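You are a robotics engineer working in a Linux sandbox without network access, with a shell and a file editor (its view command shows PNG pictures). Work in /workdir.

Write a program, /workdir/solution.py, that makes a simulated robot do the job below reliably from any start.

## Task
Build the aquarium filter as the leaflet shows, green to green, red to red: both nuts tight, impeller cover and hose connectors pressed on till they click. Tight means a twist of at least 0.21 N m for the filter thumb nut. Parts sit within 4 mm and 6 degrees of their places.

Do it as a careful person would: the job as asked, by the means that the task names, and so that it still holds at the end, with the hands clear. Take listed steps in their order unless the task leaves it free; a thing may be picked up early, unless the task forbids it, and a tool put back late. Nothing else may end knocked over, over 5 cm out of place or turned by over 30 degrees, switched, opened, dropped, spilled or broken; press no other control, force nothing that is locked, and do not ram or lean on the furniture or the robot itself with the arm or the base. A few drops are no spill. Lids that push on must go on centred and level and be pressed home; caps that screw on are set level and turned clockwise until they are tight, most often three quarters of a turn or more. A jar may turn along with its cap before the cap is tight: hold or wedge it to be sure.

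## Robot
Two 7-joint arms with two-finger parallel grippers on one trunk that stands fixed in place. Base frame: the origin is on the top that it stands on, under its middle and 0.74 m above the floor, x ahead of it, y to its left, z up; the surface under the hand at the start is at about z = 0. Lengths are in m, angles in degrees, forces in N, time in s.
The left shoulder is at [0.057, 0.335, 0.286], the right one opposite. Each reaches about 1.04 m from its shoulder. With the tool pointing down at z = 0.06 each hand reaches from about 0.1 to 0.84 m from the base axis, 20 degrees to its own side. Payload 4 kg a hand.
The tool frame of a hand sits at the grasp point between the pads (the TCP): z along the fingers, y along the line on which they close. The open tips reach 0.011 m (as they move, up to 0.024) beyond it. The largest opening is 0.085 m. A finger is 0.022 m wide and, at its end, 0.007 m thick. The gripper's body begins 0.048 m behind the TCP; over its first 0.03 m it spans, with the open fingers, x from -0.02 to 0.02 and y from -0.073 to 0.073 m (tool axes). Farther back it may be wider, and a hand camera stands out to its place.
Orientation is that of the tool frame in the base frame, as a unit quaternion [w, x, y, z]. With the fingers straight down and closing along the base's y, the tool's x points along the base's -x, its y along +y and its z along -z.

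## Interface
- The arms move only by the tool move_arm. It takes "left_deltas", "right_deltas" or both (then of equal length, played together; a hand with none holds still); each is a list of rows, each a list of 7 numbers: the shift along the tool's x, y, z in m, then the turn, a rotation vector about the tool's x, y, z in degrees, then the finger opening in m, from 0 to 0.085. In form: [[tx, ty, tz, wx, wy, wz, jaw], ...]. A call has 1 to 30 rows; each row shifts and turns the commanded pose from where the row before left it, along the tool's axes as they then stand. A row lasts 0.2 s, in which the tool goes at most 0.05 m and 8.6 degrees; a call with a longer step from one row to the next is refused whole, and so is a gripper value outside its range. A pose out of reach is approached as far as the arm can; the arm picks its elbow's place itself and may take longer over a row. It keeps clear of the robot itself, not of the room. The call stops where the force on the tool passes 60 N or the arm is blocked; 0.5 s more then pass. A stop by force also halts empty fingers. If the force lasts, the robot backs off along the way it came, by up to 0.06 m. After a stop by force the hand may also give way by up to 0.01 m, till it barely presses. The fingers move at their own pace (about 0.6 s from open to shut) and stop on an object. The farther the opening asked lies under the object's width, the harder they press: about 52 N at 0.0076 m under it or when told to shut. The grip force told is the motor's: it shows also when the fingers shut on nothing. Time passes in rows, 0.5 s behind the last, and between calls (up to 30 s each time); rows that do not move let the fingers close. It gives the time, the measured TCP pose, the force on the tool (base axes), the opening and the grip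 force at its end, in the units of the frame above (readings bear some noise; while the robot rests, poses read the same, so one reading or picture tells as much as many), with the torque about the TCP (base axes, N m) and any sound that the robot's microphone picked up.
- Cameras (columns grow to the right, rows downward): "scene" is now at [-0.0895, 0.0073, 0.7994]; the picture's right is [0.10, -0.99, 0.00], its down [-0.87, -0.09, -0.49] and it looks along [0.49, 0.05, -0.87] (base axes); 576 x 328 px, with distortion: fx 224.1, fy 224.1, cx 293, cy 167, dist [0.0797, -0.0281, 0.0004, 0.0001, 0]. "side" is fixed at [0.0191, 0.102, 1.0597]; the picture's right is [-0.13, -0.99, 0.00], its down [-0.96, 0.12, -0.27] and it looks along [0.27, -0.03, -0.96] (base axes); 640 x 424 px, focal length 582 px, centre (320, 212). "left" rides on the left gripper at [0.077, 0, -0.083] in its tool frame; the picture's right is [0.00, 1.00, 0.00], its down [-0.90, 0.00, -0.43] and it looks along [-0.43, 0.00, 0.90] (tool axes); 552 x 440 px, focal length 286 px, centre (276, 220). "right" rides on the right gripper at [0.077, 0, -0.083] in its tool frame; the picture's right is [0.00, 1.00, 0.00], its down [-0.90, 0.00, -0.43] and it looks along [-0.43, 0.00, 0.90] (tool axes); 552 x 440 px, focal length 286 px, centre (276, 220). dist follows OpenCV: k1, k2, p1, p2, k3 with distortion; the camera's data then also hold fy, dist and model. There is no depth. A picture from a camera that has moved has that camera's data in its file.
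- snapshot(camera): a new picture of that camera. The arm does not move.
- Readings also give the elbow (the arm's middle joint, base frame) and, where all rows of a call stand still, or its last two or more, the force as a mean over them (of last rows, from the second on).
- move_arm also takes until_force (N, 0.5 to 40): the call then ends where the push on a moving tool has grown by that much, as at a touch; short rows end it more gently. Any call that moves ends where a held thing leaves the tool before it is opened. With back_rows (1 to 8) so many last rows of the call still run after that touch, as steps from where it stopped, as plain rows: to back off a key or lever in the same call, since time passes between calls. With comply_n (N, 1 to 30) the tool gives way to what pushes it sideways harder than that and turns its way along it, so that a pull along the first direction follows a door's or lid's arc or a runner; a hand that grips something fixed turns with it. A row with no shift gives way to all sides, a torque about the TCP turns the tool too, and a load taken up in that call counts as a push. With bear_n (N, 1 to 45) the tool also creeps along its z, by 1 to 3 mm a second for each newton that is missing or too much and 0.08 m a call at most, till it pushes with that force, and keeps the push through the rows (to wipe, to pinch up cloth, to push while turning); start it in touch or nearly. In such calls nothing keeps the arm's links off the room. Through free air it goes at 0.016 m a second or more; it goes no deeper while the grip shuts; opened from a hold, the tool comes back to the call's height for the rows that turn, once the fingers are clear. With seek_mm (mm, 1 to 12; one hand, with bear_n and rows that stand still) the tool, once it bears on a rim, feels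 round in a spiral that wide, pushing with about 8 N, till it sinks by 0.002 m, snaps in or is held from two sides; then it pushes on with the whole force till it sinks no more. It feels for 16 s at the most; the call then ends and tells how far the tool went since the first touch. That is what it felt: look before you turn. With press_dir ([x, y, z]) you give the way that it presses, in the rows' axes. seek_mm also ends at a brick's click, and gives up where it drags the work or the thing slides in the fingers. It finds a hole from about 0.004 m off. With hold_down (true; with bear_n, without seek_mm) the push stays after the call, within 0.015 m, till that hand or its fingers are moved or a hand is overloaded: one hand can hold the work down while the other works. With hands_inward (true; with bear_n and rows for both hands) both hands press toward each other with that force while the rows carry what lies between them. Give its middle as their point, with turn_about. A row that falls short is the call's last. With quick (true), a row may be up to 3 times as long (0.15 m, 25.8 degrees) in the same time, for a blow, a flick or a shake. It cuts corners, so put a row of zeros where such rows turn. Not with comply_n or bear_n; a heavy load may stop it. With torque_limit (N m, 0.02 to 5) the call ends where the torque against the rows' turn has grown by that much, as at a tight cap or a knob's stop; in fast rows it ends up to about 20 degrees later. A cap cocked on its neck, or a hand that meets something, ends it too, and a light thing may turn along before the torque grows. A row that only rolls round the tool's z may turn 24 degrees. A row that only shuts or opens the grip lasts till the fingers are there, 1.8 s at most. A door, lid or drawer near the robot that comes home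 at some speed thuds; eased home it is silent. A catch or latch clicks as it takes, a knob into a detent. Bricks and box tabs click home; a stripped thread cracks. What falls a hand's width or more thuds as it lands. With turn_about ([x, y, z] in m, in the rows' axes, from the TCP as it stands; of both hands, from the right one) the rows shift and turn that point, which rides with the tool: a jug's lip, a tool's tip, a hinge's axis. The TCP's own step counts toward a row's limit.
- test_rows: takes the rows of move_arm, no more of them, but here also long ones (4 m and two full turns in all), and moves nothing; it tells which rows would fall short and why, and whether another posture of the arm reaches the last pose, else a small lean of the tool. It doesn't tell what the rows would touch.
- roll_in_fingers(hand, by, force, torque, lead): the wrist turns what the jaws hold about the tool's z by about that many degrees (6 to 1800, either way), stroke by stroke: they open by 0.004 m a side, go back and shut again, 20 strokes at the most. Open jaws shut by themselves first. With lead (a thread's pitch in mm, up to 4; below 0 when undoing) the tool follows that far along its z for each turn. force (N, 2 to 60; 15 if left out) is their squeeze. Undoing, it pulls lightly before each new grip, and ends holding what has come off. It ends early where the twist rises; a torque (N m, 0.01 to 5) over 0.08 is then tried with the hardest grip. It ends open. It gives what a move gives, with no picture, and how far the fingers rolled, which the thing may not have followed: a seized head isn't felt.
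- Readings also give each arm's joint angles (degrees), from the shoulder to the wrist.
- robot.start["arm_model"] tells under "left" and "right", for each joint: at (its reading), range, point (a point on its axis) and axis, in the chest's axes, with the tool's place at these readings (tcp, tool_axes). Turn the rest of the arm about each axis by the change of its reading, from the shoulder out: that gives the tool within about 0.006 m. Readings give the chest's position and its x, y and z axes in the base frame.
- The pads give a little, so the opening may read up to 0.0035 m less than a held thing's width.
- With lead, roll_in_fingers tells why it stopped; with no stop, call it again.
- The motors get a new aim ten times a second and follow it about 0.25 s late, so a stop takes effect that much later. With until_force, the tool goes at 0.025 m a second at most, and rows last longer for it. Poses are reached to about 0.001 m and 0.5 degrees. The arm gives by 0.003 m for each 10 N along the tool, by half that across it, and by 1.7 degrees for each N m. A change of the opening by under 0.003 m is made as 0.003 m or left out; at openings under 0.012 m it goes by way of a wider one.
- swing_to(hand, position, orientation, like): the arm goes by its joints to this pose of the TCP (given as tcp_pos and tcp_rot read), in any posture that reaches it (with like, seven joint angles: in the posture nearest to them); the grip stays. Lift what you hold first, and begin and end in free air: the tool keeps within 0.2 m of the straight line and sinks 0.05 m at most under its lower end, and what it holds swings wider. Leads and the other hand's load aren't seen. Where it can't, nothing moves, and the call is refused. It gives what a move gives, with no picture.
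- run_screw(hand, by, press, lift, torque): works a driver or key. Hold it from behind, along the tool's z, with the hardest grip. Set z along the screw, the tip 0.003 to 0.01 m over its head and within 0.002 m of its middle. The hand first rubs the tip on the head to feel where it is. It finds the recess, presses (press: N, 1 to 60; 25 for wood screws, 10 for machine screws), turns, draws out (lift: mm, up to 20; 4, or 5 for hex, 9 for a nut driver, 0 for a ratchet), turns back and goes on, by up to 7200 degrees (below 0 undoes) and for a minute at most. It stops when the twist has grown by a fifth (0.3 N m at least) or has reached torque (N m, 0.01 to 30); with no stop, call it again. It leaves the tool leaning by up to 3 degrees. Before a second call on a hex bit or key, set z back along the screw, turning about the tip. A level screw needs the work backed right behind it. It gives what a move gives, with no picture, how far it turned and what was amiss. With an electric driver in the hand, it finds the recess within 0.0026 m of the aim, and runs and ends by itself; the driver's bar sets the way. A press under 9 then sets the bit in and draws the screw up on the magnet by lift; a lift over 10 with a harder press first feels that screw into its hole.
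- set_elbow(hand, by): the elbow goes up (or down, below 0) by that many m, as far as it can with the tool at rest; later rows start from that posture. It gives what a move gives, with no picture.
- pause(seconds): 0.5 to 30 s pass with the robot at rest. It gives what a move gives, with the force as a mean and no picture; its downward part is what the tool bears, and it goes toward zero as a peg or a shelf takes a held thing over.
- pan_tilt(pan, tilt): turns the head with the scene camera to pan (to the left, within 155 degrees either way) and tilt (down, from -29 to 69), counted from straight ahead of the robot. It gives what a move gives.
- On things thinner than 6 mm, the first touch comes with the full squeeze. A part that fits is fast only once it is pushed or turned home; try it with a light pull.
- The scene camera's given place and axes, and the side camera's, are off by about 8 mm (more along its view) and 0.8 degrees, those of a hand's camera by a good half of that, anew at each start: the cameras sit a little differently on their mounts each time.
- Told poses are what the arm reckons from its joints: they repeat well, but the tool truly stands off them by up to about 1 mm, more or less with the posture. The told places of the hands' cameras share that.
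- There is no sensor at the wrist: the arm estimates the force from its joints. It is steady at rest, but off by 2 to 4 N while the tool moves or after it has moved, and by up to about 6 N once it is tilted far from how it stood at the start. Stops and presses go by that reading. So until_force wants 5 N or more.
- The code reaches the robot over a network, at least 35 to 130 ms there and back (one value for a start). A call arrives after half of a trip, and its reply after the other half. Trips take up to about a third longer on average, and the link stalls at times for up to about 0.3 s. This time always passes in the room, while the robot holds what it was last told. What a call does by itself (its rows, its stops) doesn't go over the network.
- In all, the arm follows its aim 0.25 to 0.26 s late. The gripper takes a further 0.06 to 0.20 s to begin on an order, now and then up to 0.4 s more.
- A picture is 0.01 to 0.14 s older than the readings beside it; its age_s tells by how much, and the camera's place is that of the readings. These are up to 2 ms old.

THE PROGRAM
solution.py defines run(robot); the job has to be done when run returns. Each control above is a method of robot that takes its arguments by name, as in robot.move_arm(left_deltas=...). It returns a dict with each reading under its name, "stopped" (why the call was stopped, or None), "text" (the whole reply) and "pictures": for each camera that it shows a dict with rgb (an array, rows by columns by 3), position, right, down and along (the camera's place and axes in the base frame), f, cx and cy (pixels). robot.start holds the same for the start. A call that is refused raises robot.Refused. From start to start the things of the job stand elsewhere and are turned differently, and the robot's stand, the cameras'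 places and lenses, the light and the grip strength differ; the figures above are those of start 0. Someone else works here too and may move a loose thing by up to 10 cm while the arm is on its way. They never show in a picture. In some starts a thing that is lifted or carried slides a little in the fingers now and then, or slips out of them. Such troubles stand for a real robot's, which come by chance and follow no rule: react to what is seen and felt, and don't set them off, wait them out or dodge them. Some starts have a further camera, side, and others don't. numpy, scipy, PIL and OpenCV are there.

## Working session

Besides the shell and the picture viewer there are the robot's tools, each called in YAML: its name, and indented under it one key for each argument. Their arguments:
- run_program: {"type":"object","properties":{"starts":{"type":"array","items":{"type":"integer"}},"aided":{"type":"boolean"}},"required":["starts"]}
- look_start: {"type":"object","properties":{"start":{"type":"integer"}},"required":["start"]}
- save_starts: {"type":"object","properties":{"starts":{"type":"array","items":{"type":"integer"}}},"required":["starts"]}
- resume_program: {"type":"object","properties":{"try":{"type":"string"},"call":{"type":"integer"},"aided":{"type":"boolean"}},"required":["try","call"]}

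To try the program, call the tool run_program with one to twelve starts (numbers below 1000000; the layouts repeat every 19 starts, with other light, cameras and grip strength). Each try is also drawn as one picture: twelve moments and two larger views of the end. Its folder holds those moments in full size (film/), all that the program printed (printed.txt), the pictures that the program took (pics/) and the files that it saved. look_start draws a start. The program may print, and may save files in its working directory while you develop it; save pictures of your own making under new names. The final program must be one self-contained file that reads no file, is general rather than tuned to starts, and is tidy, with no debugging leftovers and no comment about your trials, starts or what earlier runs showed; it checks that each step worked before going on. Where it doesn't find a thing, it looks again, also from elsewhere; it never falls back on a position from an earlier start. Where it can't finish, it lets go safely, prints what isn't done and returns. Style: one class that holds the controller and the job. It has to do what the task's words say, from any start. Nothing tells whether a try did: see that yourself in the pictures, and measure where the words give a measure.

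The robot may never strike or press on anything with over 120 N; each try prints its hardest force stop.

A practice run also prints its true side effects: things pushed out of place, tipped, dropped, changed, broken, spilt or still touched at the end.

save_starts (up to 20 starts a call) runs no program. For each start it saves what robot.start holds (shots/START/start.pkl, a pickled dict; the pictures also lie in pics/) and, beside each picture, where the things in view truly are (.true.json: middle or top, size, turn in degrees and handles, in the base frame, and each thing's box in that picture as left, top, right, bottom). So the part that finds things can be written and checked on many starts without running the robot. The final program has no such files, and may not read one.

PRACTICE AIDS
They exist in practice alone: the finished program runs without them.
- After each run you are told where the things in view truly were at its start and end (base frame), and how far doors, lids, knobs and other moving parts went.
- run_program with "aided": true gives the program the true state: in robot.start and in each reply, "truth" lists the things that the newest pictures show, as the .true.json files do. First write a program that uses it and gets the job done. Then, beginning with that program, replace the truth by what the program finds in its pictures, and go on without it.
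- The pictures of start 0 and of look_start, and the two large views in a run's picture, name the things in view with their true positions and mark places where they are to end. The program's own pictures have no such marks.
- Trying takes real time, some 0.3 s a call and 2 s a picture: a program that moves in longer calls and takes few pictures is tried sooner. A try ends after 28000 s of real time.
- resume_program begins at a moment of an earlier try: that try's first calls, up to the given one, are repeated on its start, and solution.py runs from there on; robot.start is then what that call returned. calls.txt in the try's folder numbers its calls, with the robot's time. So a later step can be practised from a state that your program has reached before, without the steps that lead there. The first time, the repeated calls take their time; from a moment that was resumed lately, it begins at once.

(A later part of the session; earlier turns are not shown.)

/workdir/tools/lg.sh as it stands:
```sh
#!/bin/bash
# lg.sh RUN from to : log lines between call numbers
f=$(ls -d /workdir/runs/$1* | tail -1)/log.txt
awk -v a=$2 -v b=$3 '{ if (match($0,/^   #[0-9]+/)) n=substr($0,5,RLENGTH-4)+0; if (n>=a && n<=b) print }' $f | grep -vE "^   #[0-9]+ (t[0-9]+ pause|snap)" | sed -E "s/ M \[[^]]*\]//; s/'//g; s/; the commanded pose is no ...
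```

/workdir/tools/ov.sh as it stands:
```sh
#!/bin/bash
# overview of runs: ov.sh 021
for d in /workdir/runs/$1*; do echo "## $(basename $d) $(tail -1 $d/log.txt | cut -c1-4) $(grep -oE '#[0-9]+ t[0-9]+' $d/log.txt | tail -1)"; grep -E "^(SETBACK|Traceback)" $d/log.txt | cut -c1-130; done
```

run_program:
  starts: [125,127,118,96,100,101,102,104]
  aided: true

```text
start 125: the program ran to its end; ended at 1458 s after 610 calls; force stops 0; side effects: none; picture: runs/022_start125/film.png
truly, at the start (base frame, m): filter case middle [0.226, -0.045, 0.06], turned -93.0 degrees; filter impeller middle [0.076, -0.027, 0.022], turned -5.0 degrees; filter grid middle [0.18, 0.242, 0.05], turned -102.0 degrees; filter grid middle [0.17, 0.198, 0.05], turned -102.0 degrees; black filter foam middle [0.463, 0.295, 0.045], turned 113.0 degrees; blue filter foam middle [0.321, 0.191, 0.045], turned 37.0 degrees; carbon cartridge middle [0.089, -0.107, 0.045], turned -15.0 degrees; filter lid middle [0.367, -0.109, 0.028], turned 102.0 degrees; impeller cover middle [0.234, -0.346, 0.017], turned 178.0 degrees; filter thumb nut middle [0.109, -0.184, 0.009], turned 89.0 degrees; filter thumb nut middle [0.204, -0.251, 0.009], turned -95.0 degrees; green hose connector middle [0.139, -0.398, 0.011], turned -29.0 degrees; red hose connector middle [0.022, -0.208, 0.011], turned -93.0 degrees; aquarium filter leaflet middle [0.576, -0.054, 0.133], turned -87.0 degrees
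truly, at the end (base frame, m): filter case middle [0.226, -0.045, 0.06], turned -93.0 degrees; filter impeller middle [0.223, -0.115, 0.054], turned 87.0 degrees; filter grid middle [0.228, 0.008, 0.051], turned 87.0 degrees; filter grid middle [0.227, -0.046, 0.051], turned -93.0 degrees; black filter foam middle [0.231, 0.033, 0.051], turned 87.0 degrees; blue filter foam middle [0.227, -0.02, 0.051], turned 87.0 degrees; carbon cartridge middle [0.225, -0.069, 0.051], turned -93.0 degrees; filter lid middle [0.226, -0.045, 0.098], turned -93.0 degrees; filter thumb nut middle [0.221, -0.154, 0.115], turned 102.0 degrees; filter thumb nut middle [0.232, 0.065, 0.114], turned -22.0 degrees; green hose connector middle [0.228, 0.013, 0.13], turned 31.0 degrees; red hose connector middle [0.224, -0.104, 0.131], turned -73.0 degrees; drip stand middle [0.17, 0.193, 0.013], turned -102.0 degrees; aquarium filter leaflet middle [0.576, -0.054, 0.133], turned -87.0 degrees
0 setbacks

start 127: the program ran to its end; ended at 1671 s after 688 calls; force stops 0; side effects: none; picture: runs/022_start127/film.png
truly, at the start (base frame, m): filter case middle [0.286, -0.25, 0.06], turned -90.0 degrees; filter impeller middle [0.467, -0.103, 0.022], turned -131.0 degrees; filter grid middle [0.287, 0.025, 0.05], turned -95.0 degrees; filter grid middle [0.283, -0.02, 0.05], turned -95.0 degrees; black filter foam middle [0.406, -0.006, 0.045], turned -121.0 degrees; blue filter foam middle [0.139, 0.068, 0.045], turned 48.0 degrees; carbon cartridge middle [0.383, -0.13, 0.045], turned -154.0 degrees; filter lid middle [0.429, -0.356, 0.028], turned -81.0 degrees; impeller cover middle [0.16, -0.414, 0.017], turned -103.0 degrees; filter thumb nut middle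 [0.16, -0.577, 0.009], turned 98.0 degrees; filter thumb nut middle [0.346, -0.661, 0.009], turned 82.0 degrees; green hose connector middle [0.177, -0.321, 0.011], turned -31.0 degrees; red hose connector middle [0.15, -0.252, 0.011], turned 120.0 degrees; aquarium filter leaflet middle [0.625, -0.241, 0.133], turned -95.0 degrees; drip stand middle [0.282, -0.024, 0.013], turned -95.0 degrees; fountain crown middle [0.385, 0.168, 0.01], turned -90.0 degrees
truly, at the end (base frame, m): filter case middle [0.296, -0.25, 0.06], turned -79.0 degrees; filter impeller middle [0.309, -0.319, 0.054], turned 161.0 degrees; filter grid middle [0.295, -0.251, 0.051], turned -80.0 degrees; filter grid middle [0.286, -0.199, 0.051], turned -79.0 degrees; black filter foam middle [0.28, -0.172, 0.051], turned -79.0 degrees; blue filter foam middle [0.291, -0.224, 0.051], turned 101.0 degrees; carbon cartridge middle [0.299, -0.273, 0.051], turned -79.0 degrees; filter lid middle [0.296, -0.249, 0.098], turned -79.0 degrees; impeller cover middle [0.309, -0.319, 0.077], turned -95.0 degrees; filter thumb nut middle [0.275, -0.142, 0.114], turned 153.0 degrees; filter thumb nut middle [0.316, -0.358, 0.114], turned 138.0 degrees; green hose connector middle [0.285, -0.192, 0.131], turned -37.0 degrees; red hose connector middle [0.308, -0.306, 0.131], turned -87.0 degrees; drip stand middle [0.282, -0.023, 0.013], turned -95.0 degrees; aquarium filter leaflet middle [0.625, -0.241, 0.133], turned -95.0 degrees; fountain basin middle [0.325, 0.725, 0.019], turned -90.0 degrees
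2 setbacks

start 118: the program ran to its end; ended at 2215 s after 826 calls; force stops 0; side effects: none; picture: runs/022_start118/film.png
truly, at the start (base frame, m): filter case middle [0.272, -0.102, 0.06], turned -91.0 degrees; filter impeller middle [0.298, 0.055, 0.012], turned 10.0 degrees; filter grid middle [0.247, 0.185, 0.05], turned -55.0 degrees; filter grid middle [0.273, 0.148, 0.05], turned -55.0 degrees; black filter foam middle [0.408, 0.116, 0.045], turned -159.0 degrees; blue filter foam middle [0.488, 0.031, 0.045], turned -165.0 degrees; carbon cartridge middle [0.396, 0.006, 0.045], turned 74.0 degrees; filter lid middle [0.444, -0.189, 0.028], turned -90.0 degrees; impeller cover middle [0.117, -0.234, 0.017], turned 139.0 degrees; filter thumb nut middle [0.337, -0.395, 0.009], turned -172.0 degrees; filter thumb nut middle [0.221, -0.336, 0.009], turned -156.0 degrees; green hose connector middle [0.423, -0.411, 0.012], turned -35.0 degrees; red hose connector middle [0.275, -0.464, 0.011], turned -24.0 degrees; aquarium filter leaflet middle [0.639, -0.115, 0.133], turned -91.0 degrees; drip stand middle [0.276, 0.144, 0.013], turned -55.0 degrees; mailer leaflet middle [0.861, -0.17, 0.133], turned 90.0 degrees
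truly, at the end (base frame, m): filter case middle [0.268, -0.099, 0.06], turned -91.0 degrees; filter impeller middle [0.266, -0.169, 0.054], turned -151.0 degrees; filter grid middle [0.268, -0.1, 0.051], turned -91.0 degrees; filter grid middle [0.269, -0.047, 0.051], turned -91.0 degrees; black filter foam middle [0.268, -0.022, 0.051], turned -92.0 degrees; blue filter foam middle [0.268, -0.072, 0.051], turned -91.0 degrees; carbon cartridge middle [0.268, -0.123, 0.051], turned 89.0 degrees; filter lid middle [0.268, -0.099, 0.098], turned -91.0 degrees; impeller cover middle [0.267, -0.17, 0.077], turned -101.0 degrees; filter thumb nut middle [0.266, -0.209, 0.114], turned -172.0 degrees; filter thumb nut middle [0.27, 0.011, 0.114], turned -113.0 degrees; green hose connector middle [0.269, -0.041, 0.13], turned -27.0 degrees; red hose connector middle [0.268, -0.156, 0.131], turned 88.0 degrees; drip stand middle [0.275, 0.144, 0.013], turned -55.0 degrees; fountain motor base middle [0.32, 0.67, 0.051], turned -90.0 degrees; aquarium filter leaflet middle [0.639, -0.115, 0.133], turned -91.0 degrees
8 setbacks

start 96: the program ran to its end; ended at 1200 s after 975 calls; force stops 0; side effects: none; picture: runs/022_start96/film.png
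truly, at the start (base frame, m): filter case middle [0.291, 0.065, 0.06], turned -89.0 degrees; filter impeller middle [0.207, -0.013, 0.022], turned 136.0 degrees; filter grid middle [0.263, 0.361, 0.05], turned -81.0 degrees; filter grid middle [0.27, 0.317, 0.05], turned -81.0 degrees; black filter foam middle [0.406, 0.393, 0.045], turned 120.0 degrees; blue filter foam middle [0.398, 0.157, 0.045], turned 81.0 degrees; carbon cartridge middle [0.11, 0.106, 0.045], turned 48.0 degrees; filter lid middle [0.429, -0.032, 0.028], turned -95.0 degrees; impeller cover middle [0.322, -0.132, 0.017], turned 176.0 degrees; filter thumb nut middle [0.115, -0.02, 0.009], turned 50.0 degrees; filter thumb nut middle [0.387, -0.227, 0.009], turned 167.0 degrees; green hose connector middle [0.053, -0.151, 0.011], turned -51.0 degrees; red hose connector middle [0.112, -0.081, 0.011], turned -179.0 degrees; fountain crown middle [0.385, 0.468, 0.01], turned -90.0 degrees; aquarium filter leaflet middle [0.633, 0.017, 0.133], turned -87.0 degrees; small fountain tier middle [0.405, 0.56, 0.017], turned -90.0 degrees
truly, at the end (base frame, m): filter case middle [0.291, 0.065, 0.06], turned -89.0 degrees; filter impeller middle [0.292, -0.006, 0.054], turned -29.0 degrees; filter grid middle [0.264, 0.358, 0.05], turned -81.0 degrees; filter grid middle [0.292, 0.064, 0.051], turned -89.0 degrees; black filter foam middle [0.406, 0.393, 0.045], turned 120.0 degrees; blue filter foam middle [0.398, 0.157, 0.045], turned 81.0 degrees; carbon cartridge middle [0.11, 0.106, 0.045], turned 48.0 degrees; filter lid middle [0.429, -0.032, 0.028], turned -95.0 degrees; impeller cover middle [0.292, -0.006, 0.077], turned 177.0 degrees; filter thumb nut middle [0.111, -0.02, 0.009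], turned 52.0 degrees; filter thumb nut middle [0.387, -0.227, 0.009], turned 167.0 degrees; green hose connector middle [0.053, -0.151, 0.011], turned -51.0 degrees; red hose connector middle [0.112, -0.081, 0.011], turned -179.0 degrees
Stopped: no hand can take the grid. Not fitted: grid, carbon cartridge, blue foam, black foam, lid, nut, nut, red connector, green connector.
11 setbacks

start 100: the program ran to its end; ended at 726 s after 309 calls; force stops 0; side effects: none; picture: runs/022_start100/film.png
truly, at the start (base frame, m): filter case middle [0.192, -0.03, 0.06], turned -82.0 degrees; filter impeller middle [0.021, 0.163, 0.022], turned -97.0 degrees; filter grid middle [0.218, 0.234, 0.05], turned -106.0 degrees; filter grid middle [0.206, 0.191, 0.05], turned -106.0 degrees; black filter foam middle [0.397, 0.202, 0.045], turned 110.0 degrees; blue filter foam middle [0.298, 0.34, 0.045], turned 121.0 degrees; carbon cartridge middle [0.321, 0.033, 0.045], turned -97.0 degrees; filter lid middle [0.352, -0.132, 0.028], turned -89.0 degrees; impeller cover middle [0.073, -0.12, 0.017], turned 111.0 degrees; filter thumb nut middle [0.175, -0.225, 0.009], turned 77.0 degrees; filter thumb nut middle [0.286, -0.303, 0.009], turned -136.0 degrees; green hose connector middle [0.064, -0.232, 0.011], turned -13.0 degrees; red hose connector middle [0.223, -0.317, 0.011], turned 170.0 degrees; aquarium filter leaflet middle [0.533, -0.06, 0.133], turned -88.0 degrees; mailer leaflet middle [0.761, -0.07, 0.133], turned 90.0 degrees
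truly, at the end (base frame, m): filter case middle [0.192, -0.03, 0.06], turned -82.0 degrees; filter impeller middle [0.202, -0.099, 0.054], turned -142.0 degrees; filter grid middle [0.269, 0.079, 0.04], turned -100.0 degrees; filter grid middle [0.192, -0.031, 0.051], turned -82.0 degrees; black filter foam middle [0.397, 0.202, 0.045], turned 110.0 degrees; blue filter foam middle [0.298, 0.34, 0.045], turned 121.0 degrees; carbon cartridge middle [0.321, 0.033, 0.045], turned -97.0 degrees; filter lid middle [0.352, -0.132, 0.028], turned -89.0 degrees; impeller cover middle [0.202, -0.1, 0.077], turned 109.0 degrees; filter thumb nut middle [0.175, -0.225, 0.009], turned 77.0 degrees; filter thumb nut middle [0.286, -0.303, 0.009], turned -136.0 degrees; green hose connector middle [0.064, -0.232, 0.011], turned -13.0 degrees; red hose connector middle [0.223, -0.317, 0.011], turned 170.0 degrees; aquarium filter leaflet middle [0.533, -0.06, 0.133], turned -88.0 degrees; fountain motor base middle [0.22, 0.77, 0.051], turned -90.0 degrees; fountain tower middle [0.32, 0.62, 0.077], turned -90.0 degrees
Stopped: no hand can take the grid. Not fitted: grid, carbon cartridge, blue foam, black foam, lid, nut, nut, red connector, green connector.
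9 setbacks

start 101: the program ran to its end; ended at 1557 s after 620 calls; force stops 0; side effects: none; picture: runs/022_start101/film.png
truly, at the start (base frame, m): filter case middle [0.298, -0.017, 0.06], turned -97.0 degrees; filter impeller middle [0.155, 0.107, 0.022], turned 110.0 degrees; filter grid middle [0.243, 0.319, 0.05], turned -102.0 degrees; filter grid middle [0.233, 0.275, 0.05], turned -102.0 degrees; black filter foam middle [0.464, 0.392, 0.045], turned 71.0 degrees; blue filter foam middle [0.397, 0.184, 0.045], turned -12.0 degrees; carbon cartridge middle [0.148, -0.015, 0.045], turned 120.0 degrees; filter lid middle [0.439, -0.056, 0.028], turned 89.0 degrees; impeller cover middle [0.06, -0.078, 0.017], turned -101.0 degrees; filter thumb nut middle [0.329, 0.142, 0.009], turned 4.0 degrees; filter thumb nut middle [0.308, -0.199, 0.009], turned 27.0 degrees; green hose connector middle [0.319, -0.266, 0.011], turned -160.0 degrees; red hose connector middle [0.367, -0.332, 0.011], turned 140.0 degrees; aquarium filter leaflet middle [0.625, -0.022, 0.133], turned -86.0 degrees; fountain crown middle [0.385, 0.418, 0.01], turned -90.0 degrees; drip stand middle [0.232, 0.27, 0.013], turned -102.0 degrees
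truly, at the end (base frame, m): filter case middle [0.298, -0.016, 0.06], turned -97.0 degrees; filter impeller middle [0.289, -0.087, 0.054], turned 143.0 degrees; filter grid middle [0.304, 0.036, 0.051], turned -97.0 degrees; filter grid middle [0.298, -0.017, 0.051], turned -97.0 degrees; black filter foam middle [0.309, 0.06, 0.051], turned -96.0 degrees; blue filter foam middle [0.3, 0.01, 0.051], turned -97.0 degrees; carbon cartridge middle [0.294, -0.038, 0.051], turned -97.0 degrees; filter lid middle [0.298, -0.016, 0.098], turned -97.0 degrees; impeller cover middle [0.289, -0.086, 0.077], turned -85.0 degrees; filter thumb nut middle [0.284, -0.126, 0.114], turned -21.0 degrees; filter thumb nut middle [0.311, 0.093, 0.114], turned 85.0 degrees; green hose connector middle [0.305, 0.04, 0.13], turned 121.0 degrees; red hose connector middle [0.293, -0.072, 0.131], turned 146.0 degrees; drip stand middle [0.233, 0.271, 0.013], turned -102.0 degrees; aquarium filter leaflet middle [0.625, -0.022, 0.133], turned -86.0 degrees; fountain motor base middle [0.32, 0.77, 0.051], turned -90.0 degrees
2 setbacks

start 102: the program ran to its end; ended at 1476 s after 616 calls; force stops 0; side effects: none; picture: runs/022_start102/film.png
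truly, at the start (base frame, m): filter case middle [0.282, -0.038, 0.06], turned -89.0 degrees; filter impeller middle [0.286, 0.234, 0.022], turned -158.0 degrees; filter grid middle [0.156, 0.25, 0.05], turned -62.0 degrees; filter grid middle [0.177, 0.211, 0.05], turned -62.0 degrees; black filter foam middle [0.411, 0.242, 0.045], turned 74.0 degrees; blue filter foam middle [0.404, 0.138, 0.045], turned -95.0 degrees; carbon cartridge middle [0.473, 0.048, 0.045], turned 103.0 degrees; filter lid middle [0.432, -0.126, 0.028], turned 72.0 degrees; impeller cover middle [0.094, -0.069, 0.017], turned 65.0 degrees; filter thumb nut middle [0.179, -0.131, 0.009], turned -26.0 degrees; filter thumb nut middle [0.409, -0.323, 0.009], turned -124.0 degrees; green hose connector middle [0.23, -0.267, 0.011], turned -34.0 degrees; red hose connector middle [0.159, -0.298, 0.011], turned -64.0 degrees; aquarium filter leaflet middle [0.631, -0.032, 0.133], turned -91.0 degrees; fountain crown middle [0.385, 0.368, 0.01], turned -90.0 degrees; drip stand middle [0.179, 0.207, 0.013], turned -62.0 degrees
truly, at the end (base frame, m): filter case middle [0.282, -0.038, 0.06], turned -89.0 degrees; filter impeller middle [0.282, -0.107, 0.054], turned -90.0 degrees; filter grid middle [0.282, -0.039, 0.051], turned 91.0 degrees; filter grid middle [0.282, 0.015, 0.051], turned 91.0 degrees; black filter foam middle [0.281, 0.041, 0.051], turned 91.0 degrees; blue filter foam middle [0.283, -0.012, 0.051], turned -89.0 degrees; carbon cartridge middle [0.284, -0.062, 0.051], turned 91.0 degrees; filter lid middle [0.282, -0.037, 0.098], turned -89.0 degrees; impeller cover middle [0.283, -0.108, 0.077], turned 65.0 degrees; filter thumb nut middle [0.281, 0.072, 0.114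], turned 140.0 degrees; filter thumb nut middle [0.283, -0.148, 0.114], turned -149.0 degrees; green hose connector middle [0.283, 0.02, 0.131], turned -29.0 degrees; red hose connector middle [0.284, -0.096, 0.13], turned -140.0 degrees; drip stand middle [0.179, 0.207, 0.013], turned -62.0 degrees; aquarium filter leaflet middle [0.631, -0.032, 0.133], turned -91.0 degrees
1 setbacks

start 104: the program ran to its end; ended at 2404 s after 1031 calls; force stops 0; side effects: none; picture: runs/022_start104/film.png
truly, at the start (base frame, m): filter case middle [0.299, -0.121, 0.06], turned -80.0 degrees; filter impeller middle [0.254, 0.103, 0.022], turned 56.0 degrees; filter grid middle [0.209, 0.263, 0.05], turned -70.0 degrees; filter grid middle [0.225, 0.221, 0.05], turned -70.0 degrees; black filter foam middle [0.535, 0.236, 0.045], turned -95.0 degrees; blue filter foam middle [0.37, 0.19, 0.045], turned 131.0 degrees; carbon cartridge middle [0.446, 0.037, 0.045], turned -48.0 degrees; filter lid middle [0.446, -0.154, 0.028], turned -89.0 degrees; impeller cover middle [0.113, 0.016, 0.017], turned 139.0 degrees; filter thumb nut middle [0.161, -0.129, 0.009], turned 171.0 degrees; filter thumb nut middle [0.344, -0.298, 0.009], turned 164.0 degrees; green hose connector middle [0.268, -0.325, 0.011], turned -79.0 degrees; red hose connector middle [0.27, -0.425, 0.011], turned 97.0 degrees; aquarium filter leaflet middle [0.627, -0.113, 0.133], turned -85.0 degrees
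truly, at the end (base frame, m): filter case middle [0.294, -0.114, 0.06], turned -80.0 degrees; filter impeller middle [0.307, -0.183, 0.054], turned -17.0 degrees; filter grid middle [0.285, -0.061, 0.051], turned 100.0 degrees; filter grid middle [0.295, -0.115, 0.051], turned -80.0 degrees; black filter foam middle [0.28, -0.037, 0.051], turned -79.0 degrees; blue filter foam middle [0.29, -0.087, 0.051], turned -80.0 degrees; carbon cartridge middle [0.299, -0.136, 0.051], turned -80.0 degrees; filter lid middle [0.294, -0.114, 0.098], turned -79.0 degrees; impeller cover middle [0.307, -0.183, 0.077], turned -64.0 degrees; filter thumb nut middle [0.314, -0.222, 0.115], turned -102.0 degrees; filter thumb nut middle [0.274, -0.005, 0.114], turned -139.0 degrees; green hose connector middle [0.284, -0.057, 0.13], turned -169.0 degrees; red hose connector middle [0.305, -0.171, 0.131], turned -39.0 degrees; aquarium filter leaflet middle [0.627, -0.113, 0.133], turned -85.0 degrees; drip stand middle [0.226, 0.217, 0.013], turned -70.0 degrees; fountain motor base middle [0.32, 0.72, 0.051], turned -90.0 degrees
9 setbacks
```

```bash
cd /workdir; tools/ov.sh 022 | sed 's/; the commanded pose.*//' | awk '{k=$0; sub(/#[0-9]+/,"",k)} k!=p; {p=k}'; cat > tools/sum.sh <<'EOF'
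#!/bin/bash
# sum.sh RUN from to : main events
/workdir/tools/lg.sh $1 $2 $3 ${4:-150} | grep -E "^(=====|SETBACK|pick|set down|stock|confirm|   TRUTH${5})|pan_tilt"
EOF
chmod +x tools/sum.sh; tools/sum.sh 022_start96 120 420 170 "|load|track"
```

```text
## 022_start100 END  #309 t726
SETBACK #176 stopped in row 10 (right hand): the held thing left the tool
SETBACK #191 no hand can take the grid
## 022_start101 END  #620 t1557
SETBACK #230 the carbon cartridge sticks
SETBACK #519 stopped in row 8 (right hand): the held thing left the tool
## 022_start102 END  #616 t1476
SETBACK #224 the carbon cartridge sticks
## 022_start104 END  #1031 t2404
SETBACK #150 the cover does not click
SETBACK #306 stopped in row 3 (left hand): the held thing left the tool
SETBACK #698 the red connector catches on the rim
SETBACK #799 the red connector does not click
SETBACK #924 the green connector catches on the rim
## 022_start118 END  #826 t2215
SETBACK #76 the hand fell short
SETBACK #247 the fingers met something over the impeller
SETBACK #278 the hand fell short
## 022_start125 END  #610 t1458
## 022_start127 END  #688 t1671
SETBACK #174 stopped in row 9 (right hand): the held thing left the tool
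SETBACK #364 stopped in row 3 (left hand): the held thing left the tool
## 022_start96 END  #975 t1200
SETBACK #73 stopped in row 5 (left hand): the held thing left the tool
SETBACK #103 stopped in row 9 (left hand): the held thing left the tool
SETBACK #243 the grid is not where it was
SETBACK #510 the grid is not to be found
SETBACK #544 the right hand cannot look round
SETBACK #779 no hand can take the grid
track impeller score 0.77 fill 0.92 n 183 (-0.61 1.20 1.25 | 0.17 1.60 1.63) [197.9 -29.1 7.0 yaw 29.1 tilt 76.0] ERR -0.7 -0.4 0.2 tilt 76/76 
track impeller score 0.74 fill 0.57 n 219 (-0.05 0.13 0.54 | -0.02 0.76 -0.23) [197.4 -29.2 7.4 yaw 28.1 tilt 75.3] ERR -1.2 -0.5 0.8 tilt 75/76 
load impeller score 0.76 fill 0.60 n 206 tries 1 change (-0.84 -0.01 1.38 | -0.21 -0.29 0.51) ERR 0.2 0.7 0.3 tilt 76/76
set down [220.0 -230.0 0.0 yaw 30.0 tilt 0.0]
load impeller score 0.84 fill 0.87 n 206 tries 1 change (-0.32 0.01 0.25 | -0.12 0.41 0.10) ERR -0.3 -0.4 -1.0 tilt 0/1
   TRUTH #139 filter impeller now [0.22, -0.23, 0.022] 150.0 0 was [0.18, -0.038, 0.012]
pick impeller left lean 0 fits cost 1.2 cpu 49
track impeller score 0.78 fill 0.94 n 160 (-0.32 -0.33 -0.27 | -0.00 0.00 0.12) [220.3 -230.3 -0.3 yaw 90.1 tilt 0.0] ERR 0.3 -0.3 -0.8 tilt 0/0 
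track impeller score 0.75 fill 0.88 n 202 (0.26 -0.09 -0.28 | -0.00 0.01 -0.06) [220.4 -230.1 -0.3 yaw 90.1 tilt 0.0] ERR 0.4 -0.0 -0.8 tilt 0/0 
load impeller score 0.74 fill 0.71 n 177 tries 1 change (-0.46 -0.01 0.70 | -0.28 0.66 -0.05) ERR -0.2 0.2 -0.7 tilt 1/1
load impeller score 0.76 fill 0.92 n 175 tries 1 change (0.47 -0.10 -0.55 | 0.02 0.07 -0.08) ERR 0.6 -0.8 -0.3 tilt 0/0
track case score 0.66 fill 0.99 n 508 (-1.48 0.91 0.43 | 0.01 0.01 -0.17) [291.1 65.5 0.4 yaw -89.1 tilt 0.0] ERR 0.2 0.6 0.4 tilt 0/0 
load impeller score 0.75 fill 0.93 n 175 tries 1 change (-0.45 0.01 0.50 | 0.03 0.20 -0.04) ERR 0.6 -1.4 -1.5 tilt 0/0
track case score 0.66 fill 0.99 n 495 (0.21 -0.19 0.18 | 0.01 0.02 -0.01) [291.0 65.3 0.2 yaw -89.1 tilt 0.0] ERR -0.0 0.3 0.2 tilt 0/0 
   TRUTH #168 filter impeller now [0.292, -0.006, 0.054] -29.0 0 was [0.22, -0.23, 0.022]
track case score 0.67 fill 0.99 n 584 (-0.26 0.13 0.20 | 0.01 0.03 -0.02) [291.1 65.6 0.2 yaw -89.1 tilt 0.0] ERR 0.1 0.6 0.2 tilt 0/0 
confirm impeller  off [-0.1  0.5  0.2] leeway 0.007 tilt 0.4 ERR 0.6 0.7 0.1 tilt 0/0
===== cover #172
pick cover left lean 0 fits cost 1.2 cpu 52
track cover score 0.79 fill 0.99 n 134 (0.45 -0.09 0.41 | 0.00 0.00 -0.00) [322.2 -133.2 0.4 yaw 120.0 tilt 0.0] ERR 0.2 -1.2 -0.1 tilt 0/0 flip -0.39
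track cover score 0.76 fill 0.99 n 148 (0.33 0.14 0.28 | -0.00 0.01 -0.00) [321.9 -133.0 0.3 yaw 120.0 tilt 0.0] ERR -0.1 -1.0 -0.2 tilt 0/0 flip -0.30
load cover score 0.69 fill 0.99 n 112 tries 1 change (-0.69 -0.09 -1.02 | 0.09 0.49 0.00) ERR 0.3 -1.1 1.0 tilt 1/0
load cover score 0.68 fill 0.99 n 115 tries 1 change (0.10 0.02 -0.42 | -0.07 0.32 -0.00) ERR 0.3 -1.1 1.4 tilt 0/0
track case score 0.74 fill 0.98 n 613 (1.74 -0.32 -0.07 | -0.00 -0.03 0.17) [290.8 63.8 -0.1 yaw -89.0 tilt 0.0] ERR -0.2 -1.2 -0.1 tilt 0/0 
load cover score 0.70 fill 0.99 n 115 tries 1 change (0.00 -0.00 0.08 | 0.03 -0.09 -0.00) ERR 0.8 -1.2 0.8 tilt 0/1
track case score 0.71 fill 0.99 n 542 (-0.55 -0.19 -0.12 | -0.01 -0.01 -0.00) [290.6 64.4 -0.1 yaw -89.0 tilt 0.0] ERR -0.4 -0.6 -0.1 tilt 0/0 
   TRUTH #202 impeller cover now [0.292, -0.006, 0.077] 177.0 0 was [0.322, -0.132, 0.017]
===== grid #204
pick grid right lean 15 fits cost 2.8 cpu 54
track grid score 0.75 fill 0.80 n 77 (-1.97 -4.07 0.67 | -0.02 0.28 0.18) [270.9 315.2 5.6 yaw -81.0 tilt 2.0] ERR 0.3 -0.3 0.5 tilt 2/2 
track grid score 0.78 fill 0.76 n 95 (0.60 -0.81 0.74 | -0.18 -0.60 0.07) [270.2 314.5 5.7 yaw -81.0 tilt 2.5] ERR -0.4 -0.5 0.7 tilt 3/2 
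load grid score 0.83 fill 0.88 n 103 tries 1 change (0.43 -0.04 -0.85 | 0.14 0.36 0.06) ERR -0.8 -0.4 0.8 tilt 2/3
load grid score 0.88 fill 0.97 n 103 tries 1 change (0.00 -0.01 -0.02 | 0.03 0.03 -0.04) ERR -0.8 0.1 -0.3 tilt 0/0
track case score 0.73 fill 0.99 n 545 (-0.76 0.15 -0.23 | 0.03 -0.01 0.14) [290.7 65.1 -0.2 yaw -88.8 tilt 0.0] ERR -0.3 0.2 -0.2 tilt 0/0 
load grid score 0.92 fill 0.99 n 104 tries 1 change (0.04 -0.00 0.01 | 0.01 -0.03 -0.00) ERR -0.7 -0.4 -0.3 tilt 0/0
track case score 0.69 fill 0.99 n 599 (0.23 -0.06 -0.35 | 0.03 -0.01 -0.02) [290.7 64.9 -0.3 yaw -88.8 tilt 0.1] ERR -0.4 -0.0 -0.3 tilt 0/0 
   TRUTH #234 filter grid now [0.292, 0.064, 0.051] -89.0 0 was [0.27, 0.317, 0.05]
track case score 0.68 fill 0.98 n 730 (-0.35 0.14 -0.15 | 0.02 -0.02 -0.02) [290.8 65.3 -0.1 yaw -88.9 tilt 0.1] ERR -0.3 0.3 -0.1 tilt 0/0 
confirm grid  off [-0.2  0.5  0.6] leeway 0.007 tilt 0.4 ERR -0.7 0.1 0.6 tilt 0/0
===== grid #238
pick grid right lean 30 fits cost 4.1 cpu 58
track grid score 0.33 fill 0.11 n 128 (0.23 22.60 0.45 | -0.23 0.73 -0.38) [173.9 -477.5 2.0 yaw 169.4 tilt 91.2] ERR -73.1 -541.2 -49.9 tilt 91/0 BAD 
SETBACK #243 the grid is not where it was
stock 1s grid LOST;
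stock 1s grid [-150.5 -315.4 2.0 yaw 139.7 tilt 90.9];
pick grid right lean 30 fits cost 4.9 cpu 60
track grid score 0.25 fill 0.12 n 128 (0.44 -3.58 1.85 | -0.92 -0.80 -0.58) [-62.4 -311.2 0.2 yaw 142.1 tilt 88.3] ERR -399.4 -376.3 -49.4 tilt 88/0 BAD 
SETBACK #274 the grid is not where it was
stock 1s grid LOST;
stock 1s grid LOST;
```

```bash
cd /workdir && ls && wc -l src/*.py
```

```text
dev
pics
runs
shots
solution.py
src
start0
tools
view
  209 src/a_geometry.py
   77 src/b_models.py
  136 src/c_fit.py
  202 src/d_find.py
   67 src/e_arm.py
  224 src/f_parts.py
  286 src/g_builder.py
  157 src/h_seeing.py
  485 src/i_job.py
    4 src/z_run.py
 1847 total
Run 021 (aided 103,106,108,99,95,97): 5/6 finished; 106 (layout 11, impeller by mast) fingers missed 9x. tools/ov.sh 021 = overview.
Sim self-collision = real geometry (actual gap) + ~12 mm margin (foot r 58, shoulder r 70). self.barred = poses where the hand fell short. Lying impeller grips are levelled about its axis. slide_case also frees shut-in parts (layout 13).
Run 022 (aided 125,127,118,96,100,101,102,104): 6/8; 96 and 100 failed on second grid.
```

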